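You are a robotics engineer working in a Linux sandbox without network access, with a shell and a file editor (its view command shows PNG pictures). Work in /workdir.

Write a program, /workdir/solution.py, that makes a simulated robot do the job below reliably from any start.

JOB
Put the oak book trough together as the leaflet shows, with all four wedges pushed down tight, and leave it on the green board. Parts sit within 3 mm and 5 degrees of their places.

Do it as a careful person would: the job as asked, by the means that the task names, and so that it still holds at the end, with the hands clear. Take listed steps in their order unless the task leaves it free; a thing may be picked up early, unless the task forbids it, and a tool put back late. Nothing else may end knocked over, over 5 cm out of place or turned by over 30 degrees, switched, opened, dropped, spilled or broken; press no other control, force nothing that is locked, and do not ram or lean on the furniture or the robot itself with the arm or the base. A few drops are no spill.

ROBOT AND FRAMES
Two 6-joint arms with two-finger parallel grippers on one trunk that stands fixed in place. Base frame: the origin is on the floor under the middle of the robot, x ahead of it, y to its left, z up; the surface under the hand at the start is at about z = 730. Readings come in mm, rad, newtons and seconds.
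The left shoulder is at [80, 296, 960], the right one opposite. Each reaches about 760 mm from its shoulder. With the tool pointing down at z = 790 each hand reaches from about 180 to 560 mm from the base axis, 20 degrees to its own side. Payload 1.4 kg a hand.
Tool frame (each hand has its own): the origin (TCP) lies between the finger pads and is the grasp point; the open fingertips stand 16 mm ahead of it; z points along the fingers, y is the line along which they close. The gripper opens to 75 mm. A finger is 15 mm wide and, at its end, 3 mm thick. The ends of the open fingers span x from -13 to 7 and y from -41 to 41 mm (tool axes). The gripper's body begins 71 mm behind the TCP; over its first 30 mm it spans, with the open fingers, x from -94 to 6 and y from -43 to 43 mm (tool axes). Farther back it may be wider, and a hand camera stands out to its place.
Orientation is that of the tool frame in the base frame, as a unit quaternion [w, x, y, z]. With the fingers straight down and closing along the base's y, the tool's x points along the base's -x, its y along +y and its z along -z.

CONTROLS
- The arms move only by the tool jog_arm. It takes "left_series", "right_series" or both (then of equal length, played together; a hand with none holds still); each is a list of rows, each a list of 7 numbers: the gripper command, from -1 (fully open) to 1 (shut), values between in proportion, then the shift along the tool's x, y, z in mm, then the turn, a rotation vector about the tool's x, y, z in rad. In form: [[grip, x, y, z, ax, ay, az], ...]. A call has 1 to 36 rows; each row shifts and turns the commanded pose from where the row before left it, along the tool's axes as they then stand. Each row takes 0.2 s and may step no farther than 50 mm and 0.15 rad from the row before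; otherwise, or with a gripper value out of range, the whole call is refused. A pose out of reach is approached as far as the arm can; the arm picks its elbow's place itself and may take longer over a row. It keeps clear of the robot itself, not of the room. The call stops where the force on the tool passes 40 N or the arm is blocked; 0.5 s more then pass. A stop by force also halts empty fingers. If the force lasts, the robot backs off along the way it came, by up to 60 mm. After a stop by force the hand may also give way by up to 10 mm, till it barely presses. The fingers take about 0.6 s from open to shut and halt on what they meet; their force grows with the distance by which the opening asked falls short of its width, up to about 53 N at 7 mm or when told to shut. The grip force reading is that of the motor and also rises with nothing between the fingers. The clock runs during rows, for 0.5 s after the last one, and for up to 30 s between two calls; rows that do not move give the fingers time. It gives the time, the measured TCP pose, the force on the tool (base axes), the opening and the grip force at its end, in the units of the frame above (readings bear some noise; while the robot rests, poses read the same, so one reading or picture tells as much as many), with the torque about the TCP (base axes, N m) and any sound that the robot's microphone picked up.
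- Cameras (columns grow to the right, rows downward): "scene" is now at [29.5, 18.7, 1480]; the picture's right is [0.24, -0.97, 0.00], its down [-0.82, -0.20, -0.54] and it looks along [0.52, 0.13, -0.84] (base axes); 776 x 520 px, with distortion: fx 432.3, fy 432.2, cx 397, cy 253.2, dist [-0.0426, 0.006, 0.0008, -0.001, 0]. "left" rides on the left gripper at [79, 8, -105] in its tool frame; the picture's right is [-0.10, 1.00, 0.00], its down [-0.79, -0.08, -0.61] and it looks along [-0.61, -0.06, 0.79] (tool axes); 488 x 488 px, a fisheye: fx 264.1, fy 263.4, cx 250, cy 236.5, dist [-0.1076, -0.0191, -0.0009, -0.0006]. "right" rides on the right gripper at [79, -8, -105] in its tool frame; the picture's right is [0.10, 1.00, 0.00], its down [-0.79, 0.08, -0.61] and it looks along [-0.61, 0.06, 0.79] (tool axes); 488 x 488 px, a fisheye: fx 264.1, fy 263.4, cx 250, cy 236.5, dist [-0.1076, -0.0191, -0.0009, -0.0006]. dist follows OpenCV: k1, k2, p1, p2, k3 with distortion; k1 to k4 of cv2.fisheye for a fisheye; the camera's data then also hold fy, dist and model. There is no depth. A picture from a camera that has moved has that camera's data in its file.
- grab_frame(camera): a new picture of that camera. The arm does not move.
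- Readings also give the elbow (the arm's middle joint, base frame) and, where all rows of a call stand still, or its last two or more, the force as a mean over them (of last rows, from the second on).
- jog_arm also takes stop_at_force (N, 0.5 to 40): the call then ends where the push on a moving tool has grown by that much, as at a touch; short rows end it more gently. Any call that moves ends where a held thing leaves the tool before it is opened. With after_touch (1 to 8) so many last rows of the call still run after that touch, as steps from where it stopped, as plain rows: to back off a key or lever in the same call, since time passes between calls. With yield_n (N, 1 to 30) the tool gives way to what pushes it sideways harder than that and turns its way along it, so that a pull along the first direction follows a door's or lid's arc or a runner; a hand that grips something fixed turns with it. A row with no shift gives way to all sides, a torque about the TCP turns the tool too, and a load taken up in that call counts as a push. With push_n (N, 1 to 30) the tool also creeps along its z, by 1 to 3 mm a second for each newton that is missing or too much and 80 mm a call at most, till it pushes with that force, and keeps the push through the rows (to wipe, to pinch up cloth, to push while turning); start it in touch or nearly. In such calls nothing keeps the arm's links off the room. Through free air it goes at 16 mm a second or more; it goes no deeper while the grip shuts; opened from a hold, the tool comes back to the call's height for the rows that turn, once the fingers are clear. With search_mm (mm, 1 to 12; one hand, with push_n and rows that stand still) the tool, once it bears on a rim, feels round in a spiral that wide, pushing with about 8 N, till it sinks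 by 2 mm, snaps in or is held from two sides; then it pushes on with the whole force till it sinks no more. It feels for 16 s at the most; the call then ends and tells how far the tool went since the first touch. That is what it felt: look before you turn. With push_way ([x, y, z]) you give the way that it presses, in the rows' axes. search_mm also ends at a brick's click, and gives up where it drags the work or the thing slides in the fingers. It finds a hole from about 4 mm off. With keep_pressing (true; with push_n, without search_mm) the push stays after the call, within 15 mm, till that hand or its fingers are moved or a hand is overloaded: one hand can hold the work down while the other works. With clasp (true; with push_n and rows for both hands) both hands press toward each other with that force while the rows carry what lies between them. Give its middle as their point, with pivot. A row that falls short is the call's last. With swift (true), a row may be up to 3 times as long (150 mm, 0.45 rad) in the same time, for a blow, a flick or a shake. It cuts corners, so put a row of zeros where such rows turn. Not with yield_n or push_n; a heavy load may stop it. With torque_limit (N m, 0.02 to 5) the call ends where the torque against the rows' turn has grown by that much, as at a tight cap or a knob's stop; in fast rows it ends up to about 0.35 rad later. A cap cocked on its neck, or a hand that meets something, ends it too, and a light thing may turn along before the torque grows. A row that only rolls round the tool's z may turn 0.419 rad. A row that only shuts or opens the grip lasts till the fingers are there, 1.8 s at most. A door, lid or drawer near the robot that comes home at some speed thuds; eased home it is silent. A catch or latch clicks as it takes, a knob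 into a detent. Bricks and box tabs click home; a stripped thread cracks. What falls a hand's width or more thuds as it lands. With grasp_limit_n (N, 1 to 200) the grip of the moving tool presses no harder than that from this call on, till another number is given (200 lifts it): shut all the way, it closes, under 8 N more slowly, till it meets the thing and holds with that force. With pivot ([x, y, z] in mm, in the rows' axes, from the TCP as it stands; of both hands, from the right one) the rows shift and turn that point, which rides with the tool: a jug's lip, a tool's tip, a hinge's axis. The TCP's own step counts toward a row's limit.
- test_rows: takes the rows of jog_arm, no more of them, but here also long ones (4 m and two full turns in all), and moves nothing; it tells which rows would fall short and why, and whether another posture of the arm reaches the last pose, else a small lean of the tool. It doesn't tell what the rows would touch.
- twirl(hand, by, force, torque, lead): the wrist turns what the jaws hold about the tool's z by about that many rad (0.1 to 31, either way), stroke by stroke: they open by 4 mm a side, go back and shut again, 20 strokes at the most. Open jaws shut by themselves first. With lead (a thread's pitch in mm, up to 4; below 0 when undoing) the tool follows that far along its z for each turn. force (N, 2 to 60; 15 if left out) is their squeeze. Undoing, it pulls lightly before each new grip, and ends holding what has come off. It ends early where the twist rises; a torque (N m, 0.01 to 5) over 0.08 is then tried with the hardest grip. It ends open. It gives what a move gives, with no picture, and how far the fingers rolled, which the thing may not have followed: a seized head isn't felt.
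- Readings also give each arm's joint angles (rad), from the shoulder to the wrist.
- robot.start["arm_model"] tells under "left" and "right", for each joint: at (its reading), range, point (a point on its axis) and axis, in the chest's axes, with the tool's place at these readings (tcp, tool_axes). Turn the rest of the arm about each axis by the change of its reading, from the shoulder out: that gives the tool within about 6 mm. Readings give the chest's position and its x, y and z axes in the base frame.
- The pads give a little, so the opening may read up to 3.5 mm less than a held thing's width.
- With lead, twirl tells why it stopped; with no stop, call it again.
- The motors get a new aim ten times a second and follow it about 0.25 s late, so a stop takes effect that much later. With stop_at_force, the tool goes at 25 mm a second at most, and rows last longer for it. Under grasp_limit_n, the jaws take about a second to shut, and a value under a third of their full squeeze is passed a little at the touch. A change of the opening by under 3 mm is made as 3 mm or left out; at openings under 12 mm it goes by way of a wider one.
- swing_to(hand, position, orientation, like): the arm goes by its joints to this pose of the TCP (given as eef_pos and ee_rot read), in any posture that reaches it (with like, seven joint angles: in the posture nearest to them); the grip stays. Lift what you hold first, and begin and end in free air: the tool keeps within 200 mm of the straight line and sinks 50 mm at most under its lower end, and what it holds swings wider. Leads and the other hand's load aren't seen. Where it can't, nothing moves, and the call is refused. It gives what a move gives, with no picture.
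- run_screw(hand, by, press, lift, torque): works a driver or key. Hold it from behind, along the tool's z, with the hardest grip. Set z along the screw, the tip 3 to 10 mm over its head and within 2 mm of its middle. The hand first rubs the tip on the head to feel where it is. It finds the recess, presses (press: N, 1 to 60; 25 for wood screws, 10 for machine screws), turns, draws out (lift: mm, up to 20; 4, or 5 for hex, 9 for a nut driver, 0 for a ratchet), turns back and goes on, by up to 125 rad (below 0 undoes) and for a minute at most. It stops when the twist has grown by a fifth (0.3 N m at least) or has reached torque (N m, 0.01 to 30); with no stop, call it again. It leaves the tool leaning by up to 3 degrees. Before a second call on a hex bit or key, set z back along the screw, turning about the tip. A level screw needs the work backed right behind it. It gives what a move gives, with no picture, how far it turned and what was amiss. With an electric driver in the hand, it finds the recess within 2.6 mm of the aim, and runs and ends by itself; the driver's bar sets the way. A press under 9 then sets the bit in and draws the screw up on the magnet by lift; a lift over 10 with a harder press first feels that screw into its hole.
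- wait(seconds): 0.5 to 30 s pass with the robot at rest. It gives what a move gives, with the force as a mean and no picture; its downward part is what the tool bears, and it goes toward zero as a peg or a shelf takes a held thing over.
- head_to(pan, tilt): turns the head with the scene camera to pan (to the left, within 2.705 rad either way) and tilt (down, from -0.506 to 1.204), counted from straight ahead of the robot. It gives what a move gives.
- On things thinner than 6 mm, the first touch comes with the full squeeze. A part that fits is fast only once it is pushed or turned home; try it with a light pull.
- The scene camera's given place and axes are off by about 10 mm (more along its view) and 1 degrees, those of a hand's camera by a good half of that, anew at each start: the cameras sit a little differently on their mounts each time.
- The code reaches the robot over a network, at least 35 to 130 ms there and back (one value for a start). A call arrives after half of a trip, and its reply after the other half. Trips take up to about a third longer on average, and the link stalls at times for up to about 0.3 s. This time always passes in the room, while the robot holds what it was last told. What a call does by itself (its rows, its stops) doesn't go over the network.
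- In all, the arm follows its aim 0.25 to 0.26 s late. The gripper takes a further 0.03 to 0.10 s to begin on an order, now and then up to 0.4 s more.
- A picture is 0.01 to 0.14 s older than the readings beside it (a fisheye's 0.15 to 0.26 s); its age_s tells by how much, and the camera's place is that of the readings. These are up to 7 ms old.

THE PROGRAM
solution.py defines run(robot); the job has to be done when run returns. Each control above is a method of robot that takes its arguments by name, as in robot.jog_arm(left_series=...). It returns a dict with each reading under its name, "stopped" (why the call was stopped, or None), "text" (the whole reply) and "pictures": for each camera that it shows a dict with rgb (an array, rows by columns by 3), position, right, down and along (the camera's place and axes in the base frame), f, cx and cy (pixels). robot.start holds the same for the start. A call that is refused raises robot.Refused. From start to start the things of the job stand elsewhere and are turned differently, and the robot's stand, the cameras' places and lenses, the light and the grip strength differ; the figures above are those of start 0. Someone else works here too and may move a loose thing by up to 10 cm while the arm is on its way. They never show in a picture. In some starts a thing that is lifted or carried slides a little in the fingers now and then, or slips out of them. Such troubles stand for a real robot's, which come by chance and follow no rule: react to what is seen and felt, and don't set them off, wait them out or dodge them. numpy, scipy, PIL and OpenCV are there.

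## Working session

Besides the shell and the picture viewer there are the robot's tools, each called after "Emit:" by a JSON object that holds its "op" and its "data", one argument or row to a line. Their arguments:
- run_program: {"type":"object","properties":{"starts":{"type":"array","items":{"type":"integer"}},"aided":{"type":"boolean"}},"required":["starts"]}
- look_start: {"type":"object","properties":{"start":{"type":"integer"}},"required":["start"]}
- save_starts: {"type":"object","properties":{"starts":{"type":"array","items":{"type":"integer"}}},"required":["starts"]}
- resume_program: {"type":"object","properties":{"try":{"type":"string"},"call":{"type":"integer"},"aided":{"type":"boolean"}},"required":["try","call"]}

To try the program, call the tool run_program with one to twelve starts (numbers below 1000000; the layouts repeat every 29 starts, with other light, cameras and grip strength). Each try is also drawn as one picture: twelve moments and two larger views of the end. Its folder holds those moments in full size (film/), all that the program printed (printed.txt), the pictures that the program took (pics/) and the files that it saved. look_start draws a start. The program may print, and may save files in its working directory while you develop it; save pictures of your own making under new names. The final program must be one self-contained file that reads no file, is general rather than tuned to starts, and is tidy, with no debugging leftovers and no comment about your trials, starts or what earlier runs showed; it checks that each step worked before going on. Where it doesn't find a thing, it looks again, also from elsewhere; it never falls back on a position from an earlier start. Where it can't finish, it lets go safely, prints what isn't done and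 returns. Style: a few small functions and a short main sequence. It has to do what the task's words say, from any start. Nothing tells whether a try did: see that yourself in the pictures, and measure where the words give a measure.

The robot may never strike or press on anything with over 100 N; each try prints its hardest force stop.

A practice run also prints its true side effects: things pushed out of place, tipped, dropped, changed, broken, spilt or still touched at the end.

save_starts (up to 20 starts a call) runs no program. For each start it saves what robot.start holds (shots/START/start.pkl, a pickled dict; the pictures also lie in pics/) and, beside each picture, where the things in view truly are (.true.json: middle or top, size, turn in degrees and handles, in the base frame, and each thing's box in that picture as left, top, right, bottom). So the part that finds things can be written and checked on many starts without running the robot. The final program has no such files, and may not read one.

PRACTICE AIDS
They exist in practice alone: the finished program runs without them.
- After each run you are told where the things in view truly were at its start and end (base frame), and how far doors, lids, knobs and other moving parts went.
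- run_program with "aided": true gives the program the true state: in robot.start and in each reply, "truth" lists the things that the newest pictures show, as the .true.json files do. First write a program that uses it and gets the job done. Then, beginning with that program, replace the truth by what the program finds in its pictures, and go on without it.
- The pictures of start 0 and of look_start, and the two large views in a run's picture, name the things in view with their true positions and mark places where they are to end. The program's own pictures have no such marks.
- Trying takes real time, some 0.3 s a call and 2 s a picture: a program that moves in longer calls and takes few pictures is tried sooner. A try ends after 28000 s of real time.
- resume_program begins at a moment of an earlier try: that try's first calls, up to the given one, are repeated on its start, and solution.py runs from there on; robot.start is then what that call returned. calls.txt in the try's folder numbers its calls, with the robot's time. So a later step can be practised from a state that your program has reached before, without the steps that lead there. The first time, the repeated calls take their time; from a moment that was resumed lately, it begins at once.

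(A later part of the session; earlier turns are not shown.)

```bash
cd /workdir; ls; wc -l src/*.py dev/*.py; cat src/a_geom.py src/b_kit.py
```

```text
dev
pics
runs
shots
solution.py
src
start0
  131 src/a_geom.py
   52 src/b_kit.py
  202 src/c_see.py
   39 src/d_kin.py
  140 src/e_hand.py
  142 src/f_bench.py
  121 src/g_move.py
   27 dev/base0.py
   60 dev/base1.py
    8 dev/build.py
   54 dev/calib.py
   20 dev/cam.py
   15 dev/dbg.py
   21 dev/exp_base.py
   55 dev/hooks.py
   31 dev/kin.py
   13 dev/lib.py
   14 dev/mont.py
 1145 total
import itertools

import cv2
import numpy as np
from scipy.spatial import ConvexHull
from scipy.spatial.distance import cdist
from scipy.spatial.transform import Rotation

# ---------------------------------------------------------------- poses (4 x 4, mm)

X, Y, Z = np.eye(3)
norm = np.linalg.norm


def pose(at=(0, 0, 0), turn=(0, 0, 0)):
    """A pose from a position and a rotation vector (rad) or matrix."""
    T = np.eye(4)
    T[:3, :3] = turn if np.ndim(turn) == 2 else Rotation.from_rotvec(turn).as_matrix()
    T[:3, 3] = at
    return T


def shift(x=0.0, y=0.0, z=0.0):
    return pose((x, y, z))


def spin(axis, degrees):
    return pose(turn=axis * np.radians(degrees))


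def inv(T):
    return pose(-T[:3, :3].T @ T[:3, 3], T[:3, :3].T)


def apply(T, points):
    return np.asarray(points, float) @ T[:3, :3].T + T[:3, 3]


def rotvec(T):
    return Rotation.from_matrix(T[:3, :3]).as_rotvec()


def gap(A, B):
    """Shift and turn (base axes) that take pose A to pose B."""
    return np.r_[B[:3, 3] - A[:3, 3], rotvec(B @ inv(A))]


def moved(T, step):
    """Pose T shifted and turned about its own origin (base axes)."""
    return pose(T[:3, 3] + step[:3], pose(turn=step[3:])[:3, :3] @ T[:3, :3])


def lever(arm):
    """Turns a small motion about one point into the same motion about a point `arm` from it."""
    return np.block([[np.eye(3), np.cross(np.eye(3), arm).T], [np.zeros((3, 3)), np.eye(3)]])


def between(A, B, step):
    """Poses along the straight way from A to B, about `step` mm apart."""
    change = gap(A, B)
    count = int(max(norm(change[:3]), 300 * norm(change[3:])) / step) + 1
    return [moved(A, change * k / count) for k in range(1, count + 1)]


def heading(T):
    return np.degrees(np.arctan2(-T[0, 1], T[1, 1]))


# ---------------------------------------------------------------- shapes


def box(xs, ys, zs):
    return np.array(list(itertools.product(xs, ys, zs)), float)


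def planes(corners):
    return np.unique(ConvexHull(corners).equations.round(6), axis=0)


def span(faces, origin, rays):
    """Where the rays enter and leave a convex body, in ray lengths."""
    slope = rays @ faces[:, :3].T
    slope[np.abs(slope) < 1e-9] = 1e-9
    t = -(faces[:, :3] @ origin + faces[:, 3]) / slope
    return np.where(slope < 0, t, 0).max(1).clip(0), np.where(slope > 0, t, 1e9).min(1)


class Shape:
    """Convex solids less convex holes, with points sampled along their sharp edges."""

    def __init__(self, solids, holes=(), colour="oak", pitch=1.5):
        self.solids, self.holes = [planes(c) for c in solids], [planes(c) for c in holes]
        self.pieces, self.corners, self.colour, self.pitch = solids, np.vstack(solids), colour, pitch
        edges = [self.edges(c, 1) for c in solids] + [self.edges(c, -1) for c in holes]
        self.points, self.along, self.side_a, self.side_b = (np.vstack(e) for e in zip(*edges))

    def contains(self, points, margin=0.0):
        def within(bodies, grow):
            return sum(((points @ f[:, :3].T + f[:, 3] < grow).all(-1) for f in bodies), np.zeros(points.shape[:-1], bool))
        return within(self.solids, margin) & ~within(self.holes, -margin)

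    def distance(self, points):
        return np.min([(points @ f[:, :3].T + f[:, 3]).max(1) for f in self.solids], axis=0)

    def edges(self, corners, sign):
        """Point, direction and both face normals along the outer edges that this piece makes."""
        faces, rows = planes(corners), []
        on = np.abs(corners @ faces[:, :3].T + faces[:, 3]) < 1e-3
        for i, j in itertools.combinations(range(len(corners)), 2):
            shared = faces[on[i] & on[j], :3] * sign
            if len(shared) == 2:
                length = norm(corners[j] - corners[i])
                along, n = (corners[j] - corners[i]) / length, int(length / self.pitch)
                for k in range(n):
                    p = corners[i] + along * length * (k + 0.5) / n
                    rows += [(p, along, shared[0] * s, shared[1] * t) for s, t in ([(1, 1)] if sign > 0 else [(1, -1), (-1, 1)])]
        p, along, a, b = (np.array(c) for c in zip(*rows))
        probes = [self.contains(p + 0.05 * (a * s + b * t)) for s, t in ((-1, -1), (1, -0.9), (-0.9, 1), (1, 1))]
        keep = probes[0] & ~probes[1] & ~probes[2] & ~probes[3]
        return p[keep], along[keep], a[keep], b[keep]

    def first_hit(self, origin, rays):
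        """How far along each ray (in ray lengths) the shape begins."""
        first = np.full(len(rays), np.inf)
        holes = [span(f, origin, rays) for f in self.holes]
        for faces in self.solids:
            near, far = span(faces, origin, rays)
            for enter, leave in holes:
                near = np.where((enter <= near + 1e-4) & (leave > near) & (leave > enter), leave + 1e-4, near)
            first = np.where(near < far, np.minimum(first, near), first)
        return first


# ---------------------------------------------------------------- the kit
# Part axes, as in the finished trough: x to the back, y to the left, z up.

BOARD_Z = 740.0
SHOULDER, TIP = 110.0, 164.0
END_HALF = 9.0
SLOT_Y, SLOT_HALF = (126.2, 142.7), 4.2
MORTISE = {"shelf": (-21.0, 39.2), "rail": (45.2, 105.7)}
TENON = {"shelf": (16.0, 9.0), "rail": (9.0, 12.0)}
BODY = {"shelf": (29.0, 9.0), "rail": (9.0, 22.0)}
WEDGE_LENGTH = 64.0


def bar_shape(kind):
    (w, h), (a, b) = BODY[kind], TENON[kind]
    tenons = np.vstack([box((-a, a), (1.5 - TIP, TIP - 1.5), (-b, b)), box((1.5 - a, a - 1.5), (-TIP, TIP), (1.5 - b, b - 1.5))])
    slots = [box((-SLOT_HALF, SLOT_HALF), np.multiply(SLOT_Y, s), (-b, b)) for s in (1, -1)]
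    return Shape([box((-w, w), (-SHOULDER, SHOULDER), (-h, h)), tenons], slots)


def end_shape():
    faces = (-END_HALF, END_HALF)
    outline = [(x, y, z) for x, z in ((-70, 0), (70, 0), (70, 135), (0, 135), (-70, 70)) for y in faces]
    holes = [box((-40, 40), faces, (0, 11.3))]
    for kind, (x, z) in MORTISE.items():
        a, b = np.add(TENON[kind], 0.6)
        holes.append(box((x - a, x + a), faces, (z - b, z + b)))
    return Shape([np.array(outline, float)], holes)


SHAPES = {
    "board": Shape([box((-165, 165), (-380, 380), (-1, 0))], colour="green", pitch=4),
    "shelf": bar_shape("shelf"),
    "rail": bar_shape("rail"),
    "end": end_shape(),
    "block": Shape([box((-85, 85), (-22, 22), (0, 30))], colour="pale"),
    "wedge": Shape([np.vstack([box((-3.8, 3.8), (-4.8, 4.8), [0]), box((-3.8, 3.8), (-8.4, 8.4), [WEDGE_LENGTH])])], colour="dark", pitch=1),
}


def finger_shape(sign):
    levels = [box((back, 7), (0, sign * thick), [z]) for z, back, thick in
              ((15, -6, 1.3), (-5, -22.5, 4.8), (-14, -28, 6.5), (-37, -43, 16), (-51.5, -57, 22), (-64, -57, 22))]
    return Shape([np.vstack(pair) for pair in zip(levels, levels[1:])], colour="grey")


FINGERS = {sign: finger_shape(sign) for sign in (1, -1)}
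PALM = Shape([box((-94, 6), (-43, 43), (-101, -65))], pitch=10)
FINGER_POINTS = np.vstack([box(np.linspace(back, 7, int(-back / 12) + 2), (0, thick), [z]) for z, back, thick in
                           ((16, -7, 3), (6, -15, 4), (-5, -24, 5), (-15, -33, 7), (-26, -44, 12), (-38, -58, 17), (-52, -98, 22))])
```

```bash
cd /workdir; cat src/c_see.py src/d_kin.py
```

```text
# ---------------------------------------------------------------- seeing

COARSE, FINE = (36, 26, 18), (12, 8, 5, 3, 2, 2)


class Thing:
    """Something with a pose: a part, a hand or a camera. It moves with its parent."""

    def __init__(self, name, T, shape=None, parent=None):
        self.name, self.T, self.shape = name, T, shape
        self.parent, self.children = None, []
        self.found, self.in_view = 0.0, 0
        self.attach(parent, 0, 0)

    def attach(self, parent, mm, degrees, frame=None):
        """From now on it rides on the parent, and may stray by so much along and about the frame's axes."""
        if self.parent:
            self.parent.children.remove(self)
        if parent:
            parent.children.append(self)
        self.parent, self.slack = parent, np.r_[np.ones(3) * mm, np.ones(3) * np.radians(degrees)]
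        self.pivot = np.eye(4) if frame is None else inv(self.T) @ frame

    def rest(self):
        self.attach(None, (1.5, 1.5, 0), (0, 0, 1), pose(self.at))

    def freedom(self, scale=1.0):
        frame = self.T @ self.pivot
        return lever(self.at - frame[:3, 3]) @ np.kron(np.eye(2), frame[:3, :3]) * self.slack * scale

    def place(self, T):
        motion = T @ inv(self.T)
        for child in self.children:
            child.place(motion @ child.T)
        self.T = pose(T[:3, 3], rotvec(T))

    def lineage(self):
        return [self] + (self.parent.lineage() if self.parent else [])

    def family(self):
        return [self] + [t for child in self.children for t in child.family()]

    @property
    def at(self):
        return self.T[:3, 3]


def camera_pose(picture):
    T = pose(picture["position"], np.column_stack([picture[k] for k in ("right", "down", "along")]))
    return pose(T[:3, 3], rotvec(T))


class View:
    """A picture with its camera."""

    def __init__(self, picture, camera):
        self.lens, self.camera = picture, camera
        self.fisheye = picture["model"] == "fisheye"
        self.rgb = cv2.GaussianBlur(picture["rgb"].astype(np.float32), (0, 0), 0.6)
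        if self.fisheye:
            grey = np.median(self.rgb[400:470, 215:285].reshape(-1, 3), axis=0) + 6
            self.rgb *= np.float32(grey[1] / grey) ** 0.8

    def project(self, points):
        """Pixels of base-frame points, and whether they fall inside the picture."""
        x, y, z = np.moveaxis(apply(inv(self.camera.T), points), -1, 0)
        k, lens = self.lens["dist"], self.lens
        r = np.hypot(x, y) + 1e-9
        angle = np.arctan2(r, z)
        if self.fisheye:
            scale = angle * np.polyval([k[3], k[2], k[1], k[0], 1], angle ** 2) / r
            u, v = x * scale, y * scale
        else:
            x, y = x / np.maximum(z, 1), y / np.maximum(z, 1)
            r2 = x * x + y * y
            scale = np.polyval([k[4], k[1], k[0], 1], r2)
            u = x * scale + 2 * k[2] * x * y + k[3] * (r2 + 2 * x * x)
            v = y * scale + 2 * k[3] * x * y + k[2] * (r2 + 2 * y * y)
        u, v = lens["cx"] + lens["f"] * u, lens["cy"] + lens["fy"] * v
        rows, columns = self.rgb.shape[:2]
        inside = (angle < 1.03) & (u > 4) & (v > 4) & (u < columns - 5) & (v < rows - 5)
        return np.stack([u, v], -1), inside

    def sample(self, pixels):
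        flat = pixels.reshape(len(pixels), -1, 2).astype(np.float32)
        return cv2.remap(self.rgb, flat, None, cv2.INTER_CUBIC, borderMode=cv2.BORDER_REPLICATE).reshape(pixels.shape[:-1] + (3,)).clip(0)


def likeness(rgb, colour):
    """0 to 1: how well pixels go with a material."""
    red, green, blue = np.moveaxis(np.log(rgb + 6), -1, 0)

    def above(value, level, width):
        return 0.5 + 0.5 * np.tanh((value - level) / width)
    if colour == "green":
        return above(green - red, 0.07, 0.07)
    if colour == "oak":
        return above(red - green, 0.0, 0.07) * above(red - blue, 0.3, 0.15)
    if colour == "pale":
        return above(red - green, -0.04, 0.05) * above(red, 4.2, 0.3)
    if colour == "dark":
        return above(red - green, 0.1, 0.1) * above(-green, -4.5, 0.3)
    return above(-np.abs(red - blue), -0.3, 0.1) * above(-np.abs(red - green), -0.17, 0.06) * above(-green, -4.7, 0.3)


def visible_edges(view, thing, blockers):
    """Indices of the thing's edge points that the camera sees, and which of them lie on its outline."""
    shape, eye = thing.shape, apply(inv(thing.T), view.camera.at)
    to_eye = eye - shape.points
    distance = norm(to_eye, axis=1)
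    a, b = ((side * to_eye).sum(1) / distance for side in (shape.side_a, shape.side_b))
    outline = (np.maximum(a, b) > 0.02) & (np.minimum(a, b) <= 0.02)
    crease = (np.minimum(a, b) > 0.2) & ((shape.side_a * shape.side_b).sum(1) < 0.5)
    points = apply(thing.T, shape.points)
    length = shape.pitch * view.lens["f"] / distance * norm(np.cross(shape.along, to_eye), axis=1) / distance
    spaced = np.diff(np.floor(np.cumsum(length) / 3), prepend=-1) > 0
    index = np.flatnonzero((outline | crease) & spaced & view.project(points)[1])
    for T, blocker in blockers:
        local = inv(T)
        origin = apply(local, view.camera.at)
        index = index[blocker.first_hit(origin, apply(local, points[index]) - origin) > 1 - 0.6 / distance[index]]
    return index, outline[index]


def match_edges(view, thing, index, outline, reach):
    """For each edge point: where it is, its miss in pixels, the miss's change per mm, and a weight."""
    shape, R = thing.shape, thing.T[:3, :3]
    points = apply(thing.T, shape.points[index])
    pixels = view.project(points)[0]
    rate = np.stack([view.project(points + 0.1 * axis)[0] - pixels for axis in (X, Y, Z)], -1) / 0.1
    along = np.einsum("nij,nj->ni", rate, shape.along[index] @ R.T)
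    along /= norm(along, axis=1, keepdims=True) + 1e-9
    out = along[:, ::-1] * [1, -1]
    bulge = np.einsum("nij,nj->ni", rate, (shape.side_a[index] + shape.side_b[index]) @ R.T)
    out *= np.where((out * bulge).sum(1) < 0, -1, 1)[:, None]
    steps = np.arange(-reach - 2, reach + 2.1, 0.5)
    line = pixels[:, None] + steps[:, None] * out[:, None]
    profile = sum(view.sample(line + s * along[:, None]) for s in (-1.2, 0, 1.2)) / 3
    slope = norm(profile[:, 5:-3] - profile[:, 3:-5], axis=2)
    like = likeness(profile, shape.colour)
    inner, outer = like[:, :-8], like[:, 8:]
    fits = np.where(outline[:, None], inner * (1 - 0.8 * outer), 0.3 * np.minimum(inner, outer))
    contrast = slope / (norm(profile[:, 4:-4], axis=2) + 30)
    peak = np.zeros(slope.shape, bool)
    peak[:, 1:-1] = (slope[:, 1:-1] >= slope[:, :-2]) & (slope[:, 1:-1] > slope[:, 2:])
    quality = peak * fits * np.clip((contrast - 0.02) / 0.08, 0, 1)
    best = (quality * np.sqrt(contrast) * np.exp(-0.5 * (steps[4:-4] / (0.7 * reach)) ** 2)).argmax(1).clip(1, slope.shape[1] - 2)
    n = np.arange(len(best))
    left, mid, right = slope[n, best - 1], slope[n, best], slope[n, best + 1]
    miss = steps[4:-4][best] + 0.25 * (left - right) / np.minimum(left - 2 * mid + right, -1e-6)
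    return points, miss.clip(-reach, reach), np.einsum("ni,nij->nj", out, rate), quality[n, best]


def fit(views, things, freedom, blockers=(), reaches=FINE):
    """Moves the things in `freedom` till the edges agree with the pictures.

    Notes on each thing how much of its outline is in view and what share of that was found; gives the share over all."""
    free = list(freedom)
    total = np.zeros(6 * len(free))
    for reach in reaches:
        solid = [(t.T, t.shape) for t in [*things, *blockers]]
        rows, misses, weights, tally = [], [], [], {t: np.zeros(2) for t in things}
        for view, thing in itertools.product(views, things):
            index, outline = visible_edges(view, thing, solid)
            if not len(index):
                continue
            points, miss, rate, weight = match_edges(view, thing, index, outline, reach)
            tally[thing] += ((weight > 0.05) & (np.abs(miss) < 1.3) & outline).sum(), outline.sum()
            signs = [(f in thing.lineage()) - (f in view.camera.lineage()) for f in free]
            rows.append(np.hstack([s * np.hstack([rate, np.cross(points - f.at, rate)]) @ freedom[f] for s, f in zip(signs, free)]))
            misses.append(miss)
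            weights.append(weight)
        if not rows:
            break
        J, miss, weight = np.vstack(rows), np.concatenate(misses), np.concatenate(weights)
        step = np.zeros(len(total))
        for scale in reach * np.array([0.8, 0.5, 0.35, 0.25]):
            w = weight / (1 + ((miss - J @ step) / scale) ** 2) ** 2 / (reach / 2) ** 2
            step = np.linalg.solve(J.T @ (J * w[:, None]) + np.eye(len(step)), J.T @ (w * miss) - total)
        total += step
        for f, change in zip(free, step.reshape(-1, 6)):
            f.place(moved(f.T, freedom[f] @ change))
    for thing, (found, seen) in tally.items():
        thing.found, thing.in_view = found / max(seen, 1), seen
    found, seen = sum(tally.values())
    return found / max(seen, 1)


def best_fit(views, things, thing, seeds, scale, blockers, enough=0.85):
    """Fits one thing from several first guesses and keeps the best."""
    results = []
    for seed in seeds:
        thing.place(seed)
        fit(views, things, {thing: thing.freedom(scale)}, blockers, COARSE)
        results.append((fit(views, things, {thing: thing.freedom(scale)}, blockers), thing.T))
        if results[-1][0] > enough:
            break
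    share, T = max(results, key=lambda r: r[0])
    thing.place(T)
    return share


# ---------------------------------------------------------------- the arms' geometry

SIDES = {"left": 1, "right": -1}
JOINTS = [0, 1, 3, 4, 5, 6]
LOW, HIGH = np.array([-2.58, -1.53, 0.035, -1.53, 0.035, -2.05]), np.array([3.01, 2.05, 3.05, 1.53, 3.1, 2.05])
UPPER_ARM, FOREARM, CRANK, WRIST = 264.0, np.hypot(60, 245), np.arctan2(60, 245), 74.0
WRIST_TO_TCP = np.array([44.0, 0.0, 166.3])


def tool(yaw=0.0, pitch=0.0):
    """Fingers down and closing along y; then swung forward by pitch and round by yaw (degrees)."""
    return spin(Z, yaw) @ spin(Y, 180 - pitch)


def links(side, q):
    """Poses of the elbow, the forearm's end, the wrist and the tool."""
    s = SIDES[side]
    elbow = pose((60, 300 * s, 960), -s * q[0] * Z) @ pose((20, 0, 0), q[1] * Y) @ shift(z=UPPER_ARM)
    forearm = elbow @ pose(turn=(q[2] - CRANK) * Y) @ shift(z=FOREARM)
    wrist = forearm @ pose(turn=(q[3] + CRANK) * Y) @ pose((0, 0, WRIST), s * (np.pi / 2 - q[4]) * X)
    return elbow, forearm, wrist, wrist @ pose(turn=-s * q[5] * Z) @ pose(WRIST_TO_TCP)


def joints_for(side, T):
    """Joint angles for a tool pose, and how far they stay from the arm's limits (below 0: out of reach)."""
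    s = SIDES[side]
    x, y, z = apply(T, -WRIST_TO_TCP) - (60, 300 * s, 960)
    azimuth = np.arctan2(y, x)
    R = pose(turn=-azimuth * Z)[:3, :3] @ T[:3, :3]
    pitch = np.arctan2(R[0, 2], R[2, 2]) % (2 * np.pi)
    ahead, up = np.hypot(x, y) - 20 - WRIST * np.sin(pitch), z - WRIST * np.cos(pitch)
    stretch = (ahead ** 2 + up ** 2 - UPPER_ARM ** 2 - FOREARM ** 2) / (2 * UPPER_ARM * FOREARM)
    bend = np.arccos(np.clip(stretch, -1, 1))
    shoulder = np.arctan2(ahead, up) - np.arctan2(FOREARM * np.sin(bend), UPPER_ARM + FOREARM * np.cos(bend))
    q = np.array([-s * azimuth, shoulder, bend + CRANK, pitch - shoulder - bend - CRANK,
                  np.arccos(-s * R[1, 2]), -s * np.arctan2(R[1, 0], R[1, 1])])
    return q, min((q - LOW).min(), (HIGH - q).min(), 0.98 - stretch)
```

```bash
cd /workdir; cat src/e_hand.py src/f_bench.py
```

```text
# ---------------------------------------------------------------- the hands

FRICTION = np.array([7, 23, 18, 10, 14, 9]) * 1e-3
SUBSETS = [np.flatnonzero(s) for s in itertools.product((0, 1), repeat=6)][1:]


class Trouble(Exception):
    """A step did not go as it should."""


def read_pose(reply, side):
    w, x, y, z = reply[side + "_ee_rot"]
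    return pose(reply[side + "_eef_pos"], Rotation.from_quat([x, y, z, w]).as_matrix())


class Hand(Thing):
    """An arm with its gripper and camera. Its pose is the true one, as far as the pictures have shown it."""

    def __init__(self, robot, side):
        super().__init__(side + " hand", read_pose(robot.start, side))
        self.robot, self.side, self.sign = robot, side, SIDES[side]
        self.attach(None, 6, 2)
        self.camera = Thing(side, camera_pose(robot.start["pictures"][side]))
        self.camera.attach(self, 4.5, 0.5)
        self.fingers = {s: Thing("finger", self.T, FINGERS[s], self) for s in (1, -1)}
        self.palm = Thing("palm", self.T, PALM, self)
        self.aim, self.grip, self.load = self.T, -1.0, None
        self.lead = np.array([FRICTION, FRICTION]) * 1.5
        self.bias, self.base, self.offsets = np.zeros(12), np.eye(4), np.zeros(6)
        self.doubt = np.diag(np.r_[[0.04] * 6, [12] * 3, [0.03] * 3]) ** 2
        self.update(robot.start)

    def update(self, reply):
        self.reply, self.opening = reply, reply[self.side + "_opening"]
        self.q = joints_for(self.side, read_pose(reply, self.side))[0]
        self.place(self.pose_at(self.q))
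        for s, finger in self.fingers.items():
            finger.place(self.T @ shift(y=s * self.opening / 2))

    def pose_at(self, q):
        return self.base @ links(self.side, q + self.offsets)[-1]

    def joints(self, T):
        q, stretch = joints_for(self.side, inv(self.base) @ T)
        q = q - self.offsets
        return q, min(stretch, joints_for(self.side, links(self.side, q)[-1])[1])

    def jacobian(self, point):
        steps = [gap(self.pose_at(self.q), self.pose_at(self.q + 1e-4 * e)) / 1e-4 for e in np.eye(6)]
        return lever(point - self.at) @ np.column_stack(steps)

    def learn(self, unloaded):
        """Takes in a measured pose: the arm's joint offsets and the lie of its base follow from it."""
        foot = shift(60, 300 * self.sign, 900)
        if unloaded:
            miss = gap(self.base @ links(self.side, self.q + self.bias[:6])[-1], self.T)
            H = np.hstack([self.jacobian(self.at), lever(self.at - foot[:3, 3])])
            gain = self.doubt @ H.T @ np.linalg.inv(H @ self.doubt @ H.T + np.diag([4.0] * 3 + [0.016] * 3) ** 2)
            self.bias += gain @ miss
            self.doubt -= gain @ H @ self.doubt
            self.base = moved(foot, self.bias[6:]) @ inv(foot)
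        self.offsets = joints_for(self.side, inv(self.base) @ self.T)[0] - self.q

    def play(self, path):
        """Sends joint angles as rows, one every 0.2 s."""
        rows = []
        for q in path:
            for T in between(self.aim, links(self.side, q)[-1], 42):
                step, self.aim = inv(self.aim) @ T, T
                rows.append([self.grip, *step[:3, 3].tolist(), *rotvec(step).tolist()])
        for k in range(0, len(rows), 36):
            self.update(self.robot.jog_arm(**{self.side + "_series": rows[k:k + 36]}))
            if self.reply["stopped"]:
                self.relax()
                raise Trouble(f"the {self.name} was stopped: {self.reply['stopped']}")

    def relax(self):
        """Makes the arm's aim the pose where it stands."""
        self.aim = read_pose(self.reply, self.side)
        self.update(self.robot.swing_to(hand=self.side, position=self.reply[self.side + "_eef_pos"], orientation=self.reply[self.side + "_ee_rot"]))

    def sag(self):
        return (self.lead[0] - self.lead[1]) * 0.35

    def follow(self, path):
        """Goes through joint angles, leading each joint by its friction, and rests at the last."""
        steps = np.diff([self.q] + list(path), axis=0)
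        rows = [q + self.sag() + 0.8 * FRICTION * np.tanh(step / 0.002) for q, step in zip(path, steps)]
        self.play(rows + [rows[-1], path[-1] + self.sag()])

    def glide(self, T, step=12):
        self.follow([self.joints(P)[0] for P in between(self.T, T, step)])

    def nudge(self, T, point, weights):
        """One short pulse toward a nearby pose, on as few joints as will do. Gives whether it moved any."""
        J = weights @ self.jacobian(point)
        miss = weights @ lever(point - self.at) @ gap(self.T, T)
        options = [(miss @ miss, np.zeros(6))]
        for some in SUBSETS:
            step, part = np.zeros(6), J[:, some]
            step[some] = np.linalg.solve(part.T @ part + 500 * np.eye(len(some)), part.T @ miss)
            options.append((np.sum((J @ step - miss) ** 2) + 500 * step @ step + np.sum(part ** 2) * 1e-6, step))
        step = min(options, key=lambda o: o[0])[1]
        if not step.any():
            return False
        way, before = np.sign(step), self.q
        used = ((way < 0).astype(int), np.arange(6))
        self.play([before + np.where(way == 0, self.sag(), way * self.lead[used] + step / 0.8), before + step + self.sag()])
        made = (self.q - before) * way
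        short = 0.6 * (np.abs(step) - made)
        self.lead[used] += np.abs(way) * np.where(made < 0.0012, np.maximum(short, 0.004), short).clip(-0.008, 0.008)
        self.lead = self.lead.clip(0.3 * FRICTION, 3 * FRICTION)
        return True

    def settle(self, T, within=1.0, point=None, weights=np.diag([1, 1, 1, 50, 50, 50]), tries=8):
        """Nudges till the point that rides with the tool is within so many mm of where pose T has it."""
        tip = apply(inv(self.T), self.at if point is None else point)
        for _ in range(tries):
            point = apply(self.T, tip)
            if norm(weights @ lever(point - self.at) @ gap(self.T, T)) < within or not self.nudge(T, point, weights):
                break

    def set_opening(self, mm):
        self.grip = float(np.clip(1 - mm / 37.5, -1, 1))
        self.update(self.robot.jog_arm(**{self.side + "_series": [[self.grip, 0, 0, 0, 0, 0, 0]] * 3}))

    def balls(self, T, opening):
        """Centres and radii of balls that stand for the gripper, camera, wrist and forearm at a tool pose."""
        elbow, forearm, wrist, _ = (self.base @ P for P in links(self.side, joints_for(self.side, inv(self.base) @ T)[0]))
        camera = apply(inv(self.T), self.camera.at)
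        fingers = FINGER_POINTS + [0, opening / 2, 0]
        half = max(43, opening / 2 + 22) - 12
        palm = box(np.linspace(-85, -5, 5), np.linspace(-half, half, 5), (-76, -90))
        groups = [(apply(T, np.vstack([fingers, fingers * [1, -1, 1]])), 0), (apply(T, palm), 13),
                  (apply(T, box([-44], [0], (-115, -140))), 32), (apply(T, [camera - (0, 0, 6)]), 19),
                  (apply(T, np.linspace(camera, (-15, 0, -125), 6)), 6), ([wrist[:3, 3]], 44),
                  (np.linspace(forearm[:3, 3], elbow[:3, 3], 6), 42)]
        return np.vstack([g for g, _ in groups]), np.concatenate([np.full(len(g), r) for g, r in groups])


# ---------------------------------------------------------------- the bench: what is where

POCKETS = (-60, -20, 20, 60)
LIES = {
    "shelf": [shift(z=9), shift(z=29) @ spin(Y, 90)],
    "rail": [shift(z=22), shift(z=9) @ spin(Y, 90)],
    "end": [np.eye(4), pose((0, 65, 9), X * np.pi / 2), pose((0, -65, 9), -X * np.pi / 2)],
    "block": [np.eye(4)],
    "wedge": [pose((-32, 0, 3.8), Y * np.pi / 2), pose((0, 32, 4.8), X * np.radians(86.8))],
}


class Bench:
    """The robot's hands and cameras, the board and the parts."""

    def __init__(self, robot):
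        self.robot = robot
        self.left, self.right = self.hands = Hand(robot, "left"), Hand(robot, "right")
        self.head = Thing("scene", camera_pose(robot.start["pictures"]["scene"]))
        self.head.attach(None, 5, 0.5)
        self.board = Thing("board", shift(z=BOARD_Z), SHAPES["board"])
        self.parts = []

    def view(self, camera):
        return View(self.robot.grab_frame(camera=camera.name)["pictures"][camera.name], camera)

    def blockers(self):
        return [t for hand in self.hands for t in (hand.palm, *hand.fingers.values())]

    def look(self, *hands, doubt=None):
        """Takes pictures with the hands' cameras and brings the poses of these hands and of the parts in line with them."""
        views = [self.view(hand.camera) for hand in hands]
        things = [self.board] + self.parts
        movers = [h for h in self.hands if h in hands or any(p in h.family() for p in self.parts)]
        before = {t: t.T for t in movers + self.parts}
        for reaches, scale in ((FINE, 1), (COARSE + FINE, 2)):
            for thing, T in sorted(before.items(), key=lambda item: len(item[0].lineage())):
                thing.place(T)
            freedom = {t: t.freedom(scale * (doubt or {}).get(t, 1)) for t in before}
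            share = fit(views, things, freedom, self.blockers(), reaches)
            if share > 0.7:
                break
        for hand in movers:
            hand.learn(hand in hands and share > 0.7 and hand.load is None)
        return share


def plane_map(view, colour, centre, blockers):
    """How well each spot on the board's plane, 2 mm apart, shows a material; what is known to hide it counts as not."""
    corner = np.array([centre[0] - 400, centre[1] - 700, BOARD_Z])
    spots = corner + 2.0 * np.stack([*np.mgrid[:400, :700], np.zeros((400, 700))], -1)
    pixels, inside = view.project(spots)
    like = (likeness(view.sample(pixels), colour) * inside).astype(np.float32)
    eye = view.camera.at
    for thing in blockers:
        for corners in thing.shape.pieces:
            points = apply(thing.T, corners)
            if points[:, 2].max() < eye[2] - 10:
                flat = eye + (points - eye) * ((eye[2] - BOARD_Z) / (eye[2] - points[:, 2:]))
                cv2.fillConvexPoly(like, cv2.convexHull(((flat - corner)[:, 1::-1] / 2).round().astype(np.int32)), 0)
    return cv2.GaussianBlur(like, (0, 0), 0.8), corner


def guesses(view, shape, lie, like, corner, region):
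    """The likeliest poses of a shape that lies in the given way, by its outline in a plane map."""
    eye, some = view.camera.at, slice(None, None, max(1, len(shape.points) // 110))
    middle = apply(lie, shape.corners.mean(0))

    def at(points, values=like):
        flat = eye[:2] + (points[..., :2] - eye[:2]) * ((eye[2] - BOARD_Z) / (eye[2] - points[..., 2:]))
        cells = ((flat - corner[:2]) / 2 + 0.5).astype(int)
        return values[cells[..., 0].clip(0, like.shape[0] - 1), cells[..., 1].clip(0, like.shape[1] - 1)]
    places = region + [0, 0, middle[2]]
    places = places[(at(places) > 0.5) & (at(places, cv2.blur(like, (61, 61))) < 0.85)]
    results = []
    for yaw in np.arange(0, 360, 600 / np.ptp(shape.corners, axis=0).max()):
        T = spin(Z, yaw) @ pose(-middle) @ lie
        likely = places[at(places[:, None] + 0.8 * apply(T, shape.corners[::2])).mean(1) > 0.6]
        points, a, b = apply(T, shape.points[some]), shape.side_a[some] @ T[:3, :3].T, shape.side_b[some] @ T[:3, :3].T
        outline = ((eye - likely) @ a.T > 0) != ((eye - likely) @ b.T > 0)
        edge = likely[:, None] + points
        score = ((at(edge - 2.5 * (a + b)) - at(edge + 3.5 * (a + b))) * outline).sum(1) / outline.sum(1)
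        results += [(score[k], pose(likely[k]) @ T) for k in np.argsort(-score)[:20]]
    best = []
    for score, T in sorted(results, key=lambda r: -r[0])[:200]:
        if len(best) < 4 and all(np.abs(apply(T, shape.corners) - apply(B, shape.corners)).max() > 15 for _, B in best):
            best.append((score, T))
    return best


def search(bench, view, part, lies):
    """Looks for a part all over the board and round it. Gives whether it was found."""
    known = [p for p in bench.parts if p not in part.family()] + bench.blockers()
    like, corner = plane_map(view, part.shape.colour, bench.board.at, known)
    region = apply(bench.board.T, box(np.arange(-168, 170, 4), np.arange(-400, 402, 4), [0]))
    best, before = (0, part.T), part.T
    for score, T in sorted((g for lie in lies for g in guesses(view, part.shape, lie, like, corner, region)), key=lambda g: -g[0])[:5]:
        part.place(T)
        part.rest()
        share = fit([view], [part], {part: part.freedom(3)}, known, (6, 4, 3, 2, 2))
        best = max(best, (share + score if part.in_view > 12 else 0, part.T), key=lambda b: b[0])
    part.place(best[1] if best[0] > 1.1 else before)
    return best[0] > 1.1


def find_board(bench, view):
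    like, corner = plane_map(view, "green", (480, 0), [])
    results = []
    for yaw in range(-30, 31, 2):
        stencil = np.zeros((360, 480), np.float32)
        for grow, value in ((25, -1), (0, 1)):
            corners = apply(spin(Z, yaw), box((-165 - grow, 165 + grow), (-380 - grow, 380 + grow), [0]))
            cv2.fillConvexPoly(stencil, cv2.convexHull((corners[:, 1::-1] / 2 + (240, 180)).astype(np.int32)), value)
        score = cv2.filter2D(like, -1, stencil, borderType=cv2.BORDER_CONSTANT) / (stencil > 0).sum()
        cell = np.unravel_index(score.argmax(), score.shape)
        results.append((score.max(), pose(corner + 2 * np.r_[cell, 0]) @ spin(Z, yaw)))
    score, T = max(results, key=lambda r: r[0])
    bench.board.place(T)
    bench.board.rest()
    freedom = {bench.board: bench.board.freedom(20), bench.head: bench.head.freedom(2)}
    return score > 0.4 and fit([view], [bench.board], freedom, bench.blockers(), (16,) + FINE) > 0.5


def calibrate_camera(bench, hand, view):
    """Finds how the camera sits on the gripper from the fingers in its picture."""
    seeds = [hand.T @ pose(off) @ inv(hand.T) @ hand.camera.T for off in (0 * X, 7 * X, -7 * X, 7 * Z, -7 * Z, 6 * Y, -6 * Y)]
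    return best_fit([view], list(hand.fingers.values()), hand.camera, seeds, 1, [hand.palm], enough=0.92)


def locate_hand(bench, hand):
    """Finds the hand's true pose from the board and the parts, with no good first guess."""
    view = bench.view(hand.camera)
    if calibrate_camera(bench, hand, view) < 0.6:
        return False
    turns = [np.zeros(3)] + [s * 0.07 * axis for axis in (Y, X, Z) for s in (1, -1)]
    seeds = [moved(hand.T, np.r_[0, 0, 0, turn]) for turn in turns]
    if best_fit([view], [bench.board] + bench.parts, hand, seeds, 2.5, bench.blockers()) < 0.6:
        return False
    hand.learn(True)
    return True
```

```bash
cd /workdir; cat src/g_move.py; cat /tmp/t1.py; cat dev/build.py dev/hooks.py dev/dbg.py; ls runs/011_start4
```

```text
# ---------------------------------------------------------------- moving about


def clearance(bench, hand, T, opening=None, skip=(), alone=False):
    """The smallest gap (mm) between anything else and the hand with what it carries, at tool pose T."""
    centres, radii = hand.balls(T, hand.opening if opening is None else opening)
    carried = [p for p in bench.parts if p in hand.family()]
    for part in carried:
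        points = apply(T @ inv(hand.T) @ part.T, part.shape.points[::7])
        centres, radii = np.vstack([centres, points]), np.r_[radii, np.zeros(len(points))]
    gaps = [(centres[:, 2] - radii).min() - BOARD_Z]
    gaps += [(p.shape.distance(apply(inv(p.T), centres)) - radii).min() for p in bench.parts if p not in carried and p not in skip]
    if not alone:
        other = bench.right if hand is bench.left else bench.left
        theirs, their_radii = other.balls(other.T, other.opening)
        gaps.append((cdist(centres, theirs) - radii[:, None] - their_radii).min() - 5)
    return min(gaps)


def lifted(hand, T, height, inward):
    """Pose T at another height, drawn in toward the arm's foot by at least `inward` and as far as its reach needs."""
    toward = np.r_[(60, 300 * hand.sign) - T[:2, 3], 0]
    for mm in range(inward, 300, 15):
        P = pose(toward / norm(toward) * mm + Z * (height - T[2, 3])) @ T
        if hand.joints(P)[1] > 0.06:
            return P
    return T


def travel(bench, hand, goal):
    """Takes the hand to a pose by the lowest way that is free."""
    if hand.joints(goal)[1] < 0:
        raise Trouble(f"the {hand.name} cannot reach its place")
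    ends = [(P[:3, 3], clearance(bench, hand, P)) for P in (hand.T, goal)]
    routes = []
    for rise, inward in ((None, 0), (0, 0), (30, 0), (60, 0), (100, 0), (150, 0), (60, 90), (120, 90), (200, 0), (180, 150)):
        stops = [] if rise is None else [lifted(hand, P, max(hand.at[2], goal[2, 3]) + rise, inward) for P in (hand.T, goal)]
        path = [hand.q]
        for q in (hand.joints(P)[0] for P in stops + [goal]):
            change = gap(hand.pose_at(path[-1]), hand.pose_at(q))
            count = int(max(norm(change[:3]) / 25, norm(change[3:]) / 0.09, np.abs(q - path[-1]).max() / 0.08)) + 1
            path += list(np.linspace(path[-1], q, count + 1)[1:])
        poses = [hand.pose_at(q) for q in path]
        want = [min(20, *(c + 0.3 * norm(P[:3, 3] - at) - 2 for at, c in ends)) for P in poses]
        routes.append((min(clearance(bench, hand, P) - w for P, w in zip(poses, want)), path[1:]))
        if routes[-1][0] >= 0:
            break
    spare, path = max(routes, key=lambda r: r[0])
    if spare < -12:
        raise Trouble(f"the {hand.name} has no free way")
    hand.follow(path)


def park(bench, hand):
    travel(bench, hand, shift(290, 440 * hand.sign, 1000) @ tool(-45 * hand.sign, 25))


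def survey(bench):
    """Finds the board, the parts and the hands."""
    for hand in bench.hands:
        hand.glide(shift(z=1000 - hand.at[2]) @ hand.T, 25)
        park(bench, hand)
    view = bench.view(bench.head)
    if not find_board(bench, view):
        raise Trouble("the green board was not found")
    for name in ("shelf", "rail", "end", "end", "block"):
        part = Thing(name, np.eye(4), SHAPES[name])
        if not search(bench, view, part, LIES[name][:1]):
            raise Trouble(f"a {name} was not found")
        bench.parts.append(part)
    bench.shelf, bench.rail, *ends, bench.block = bench.parts
    bench.ends = sorted(ends, key=lambda end: -end.at[1])
    for part in (bench.shelf, bench.rail, bench.block):
        if part.T[1, 1] < 0:
            part.place(part.T @ spin(Z, 180))
    bench.wedges = [Thing("wedge", bench.block.T @ shift(x, 0, 5), SHAPES["wedge"]) for x in POCKETS]
    for wedge in bench.wedges:
        wedge.attach(bench.block, (0.3, 0.5, 0.2), (1.5, 0.7, 1), wedge.T @ shift(z=15))
    bench.parts += bench.wedges
    things = [bench.board] + bench.parts
    fit([view], things, {t: t.freedom(2) for t in things + [bench.head]}, bench.blockers(), FINE[2:])
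    for hand in bench.hands:
        if not locate_hand(bench, hand):
            raise Trouble(f"the {hand.name}'s camera does not make out the board")


# ---------------------------------------------------------------- taking and letting go


def off_by(hand, T):
    miss = gap(hand.T, T)
    return norm(np.r_[miss[:3], 50 * miss[3:]])


def take(bench, hand, part, grasp, width, room=15):
    """Closes the hand on a part; `grasp` is the tool's pose in the part's axes."""
    hand.set_opening(width + 2 * room)
    travel(bench, hand, part.T @ grasp @ shift(z=-75))
    for back in (35, 0, 0, 0, 0):
        bench.look(hand)
        if part.found < 0.55:
            raise Trouble(f"the {part.name} is not where it was")
        goal = part.T @ grasp @ shift(z=-back)
        if off_by(hand, goal) < 1.5:
            break
        if off_by(hand, goal) > 12:
            hand.glide(goal @ shift(z=-4))
        hand.settle(goal, 1.0 if back == 0 else 2.5)
    hand.set_opening(0)
    if abs(hand.opening + 1.5 - width) > 3.5:
        raise Trouble(f"the {hand.name} missed the {part.name}")
    hand.load = part
    part.attach(hand, (1.5, 0.5, 1.5), (0.7, 1.5, 0.7), hand.T)
    bench.look(hand, doubt={part: 3})


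def carry_to(hand, part, T):
    """The tool pose that brings a held part to pose T."""
    return T @ inv(part.T) @ hand.T
def run(robot):
    b=Bench(robot); L,R=b.hands
    survey(b); _dump(b)
    for p in b.parts: log(p.name,show(inv(b.board.T)@p.T))
    end=b.ends[0]
    take(b,L,end,shift(-25,0,88)@tool(0,35),18)
    site=b.board.T@shift(-15,40)
    goal=site@shift(y=119)
    L.glide(shift(z=15)@L.T); b.look(L); log('inhand',show(inv(end.T)@L.T),L.opening)
    travel(b,L,shift(z=15)@carry_to(L,end,goal)); b.look(L); log('inhand',show(inv(end.T)@L.T))
    L.settle(shift(z=6)@carry_to(L,end,goal)); b.look(L); log('end',show(inv(goal)@end.T))
    L.glide(shift(z=-8)@carry_to(L,end,goal)); b.look(L); log('end',show(inv(goal)@end.T),L.reply['left_ft_force'])
    take(b,R,b.shelf,shift(0,-25,9)@tool(90,30),58)
    R.glide(shift(z=30)@R.T); b.look(R); log('inhand',show(inv(b.shelf.T)@R.T),R.opening)
    home=lambda d: end.T@shift(MORTISE['shelf'][0],-119-d,MORTISE['shelf'][1])
    travel(b,R,carry_to(R,b.shelf,home(70))); b.look(L,R); log('inhand',show(inv(b.shelf.T)@R.T))
    checkpoint(b,'pre')
    def rel(): return np.r_[apply(inv(home(0))@b.shelf.T,(0,164,0))-(0,164,0),np.degrees(rotvec(inv(home(0))@b.shelf.T))]
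    for d in (62,58,57,54,51,48):
        R.settle(carry_to(R,b.shelf,home(d)),.7,apply(b.shelf.T,(0,164,0)),tries=6); p=rel(); b.look(L,R); log('d',d,p,rel(),R.reply['right_ft_force'],L.reply['left_ft_force'])
    for d in (35,20,5,-10,-25):
        R.glide(carry_to(R,b.shelf,home(d)),5); p=rel(); b.look(L,R); log('d',d,p,rel(),R.reply['right_ft_force'],L.reply['left_ft_force'],show(inv(goal)@end.T),R.reply['text'][-100:] if 'sound' in R.reply['text'] else '')
    checkpoint(b,'in')
import sys,glob,base64
# build.py [test.py [checkpoint.pkl]] ; no args: the clean final program
src=''.join(open(f).read() for f in sorted(glob.glob('/workdir/src/[a-z]_*.py')))
if len(sys.argv)>1:
    src+='\n'+open('/workdir/dev/dbg.py').read()+open('/workdir/dev/hooks.py').read()
    if len(sys.argv)>2: src+='\nBLOB=%r\n'%base64.b64encode(open(sys.argv[2],'rb').read())
    src+=open(sys.argv[1]).read()
open('/workdir/solution.py','w').write(src); compile(src,'solution.py','exec')


# ======== DEV HOOKS
import pickle, time as _time
_count=[0]; _calls=[0]
_look=Bench.look; _view=Bench.view; _views=[]
def _v(self,camera):
    v=_view(self,camera); _views.append(v); return v
Bench.view=_v
_LOG=open('log.txt','w')
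def log(*a): print(*a,file=_LOG,flush=True)
def _dump(self,tag=''):
    for v in _views:
        im=overlay(v,[self.board]+self.parts,self.blockers(),2)
        if v.fisheye: im=im[::-1,::-1]
        cv2.imwrite('v%03d_%s.jpg'%(_count[0],v.camera.name),im[:,:,::-1],[1,88])
    _views.clear(); _count[0]+=1
def _l(self,*hands,**k):
    b={h:h.T for h in self.hands}; s=_look(self,*hands,**k)
    log('look',_count[0],'t=%.0f'%max(h.reply['time_s'] for h in self.hands),'%.2f'%s,*[h.side[0]+str((gap(b[h],h.T)*[1,1,1,57,57,57]).round(1)) for h in hands],' '.join('%s%.2f/%d'%(p.name[0],p.found,p.in_view) for p in self.parts if p.in_view>10))
    _dump(self); return s
Bench.look=_l
def checkpoint(bench,name):
    r=bench.robot; bench.robot=None
    for h in bench.hands: h.robot=None
    class P(pickle.Pickler):
        def persistent_id(s,o):
            if isinstance(o,Shape): return [k for k,v in {**SHAPES,**FINGERS,'palm':PALM}.items() if v is o][0],
            if o is Thing or o is Hand or o is Bench: return None
    import io; f=io.BytesIO()
    objs=[bench]+[t for h in bench.hands for t in h.family() if t not in bench.parts]+bench.parts+[bench.board,bench.head]
    shapes={**SHAPES,**FINGERS,'palm':PALM}
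    def enc(x):
        if isinstance(x,(Thing,Bench)): return ('@o',[i for i,o in enumerate(objs) if o is x][0])
        if isinstance(x,Shape): return ('@s',[k for k,v in shapes.items() if v is x][0])
        if isinstance(x,(list,tuple)): return type(x)(enc(y) for y in x)
        if isinstance(x,dict): return {k:enc(v) for k,v in x.items() if k not in('pictures','text','truth')}
        return x
    pickle.dump([(type(o).__name__,enc(o.__dict__)) for o in objs],open('cp_%s.pkl'%name,'wb'))
    bench.robot=r
    for h in bench.hands: h.robot=r
    log('checkpoint',name,'t=',max(h.reply['time_s'] for h in bench.hands))
def restore(robot,blob):
    import base64
    data=pickle.loads(base64.b64decode(blob)); objs=[object.__new__(globals()[n]) for n,_ in data]
    shapes={**SHAPES,**FINGERS,'palm':PALM}
    def dec(x):
        if isinstance(x,tuple) and len(x)==2 and isinstance(x[0],str) and x[0] in('@o','@s'): return objs[x[1]] if x[0]=='@o' else shapes[x[1]]
        if isinstance(x,(list,tuple)): return type(x)(dec(y) for y in x)
        if isinstance(x,dict): return {k:dec(v) for k,v in x.items()}
        return x
    for o,(_,d) in zip(objs,data): o.__dict__.update(dec(d))
    b=objs[0]; b.robot=robot
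    for h in b.hands: h.robot=robot
    return b
def overlay(view, things, blockers=(), scale=2, crop=None):
    im=cv2.resize(view.lens['rgb'],None,fx=scale,fy=scale,interpolation=cv2.INTER_CUBIC)
    solid=[(t.T,t.shape) for t in [*things,*blockers]]
    for t in things:
        idx,outl=visible_edges(view,t,solid)
        if not len(idx): continue
        pts,miss,rate,w=match_edges(view,t,idx,outl,2)
        px=(view.project(pts)[0]+.5)*scale-.5
        for p,m,ww,o in zip(px,miss,w,outl):
            col=(255,0,0) if ww<.05 or abs(m)>1.3 else ((0,255,255) if o else (0,0,255))
            cv2.circle(im,(int(round(p[0]*16)),int(round(p[1]*16))),12 if scale<3 else 16,col,-1,cv2.LINE_AA,4)
    if crop is not None: im=im[crop[1]*scale:crop[3]*scale,crop[0]*scale:crop[2]*scale]
    return im
def show(T): return np.r_[T[:3,3],np.degrees(rotvec(T))].round(2)
np.set_printoptions(precision=2, suppress=True, linewidth=170)
calls.txt
film
film.png
log.txt
pics
printed.txt
solution.py
v000_left.jpg
v000_right.jpg
v000_scene.jpg
v001_left.jpg
```

View /workdir/runs/011_start4/v001_left.jpg

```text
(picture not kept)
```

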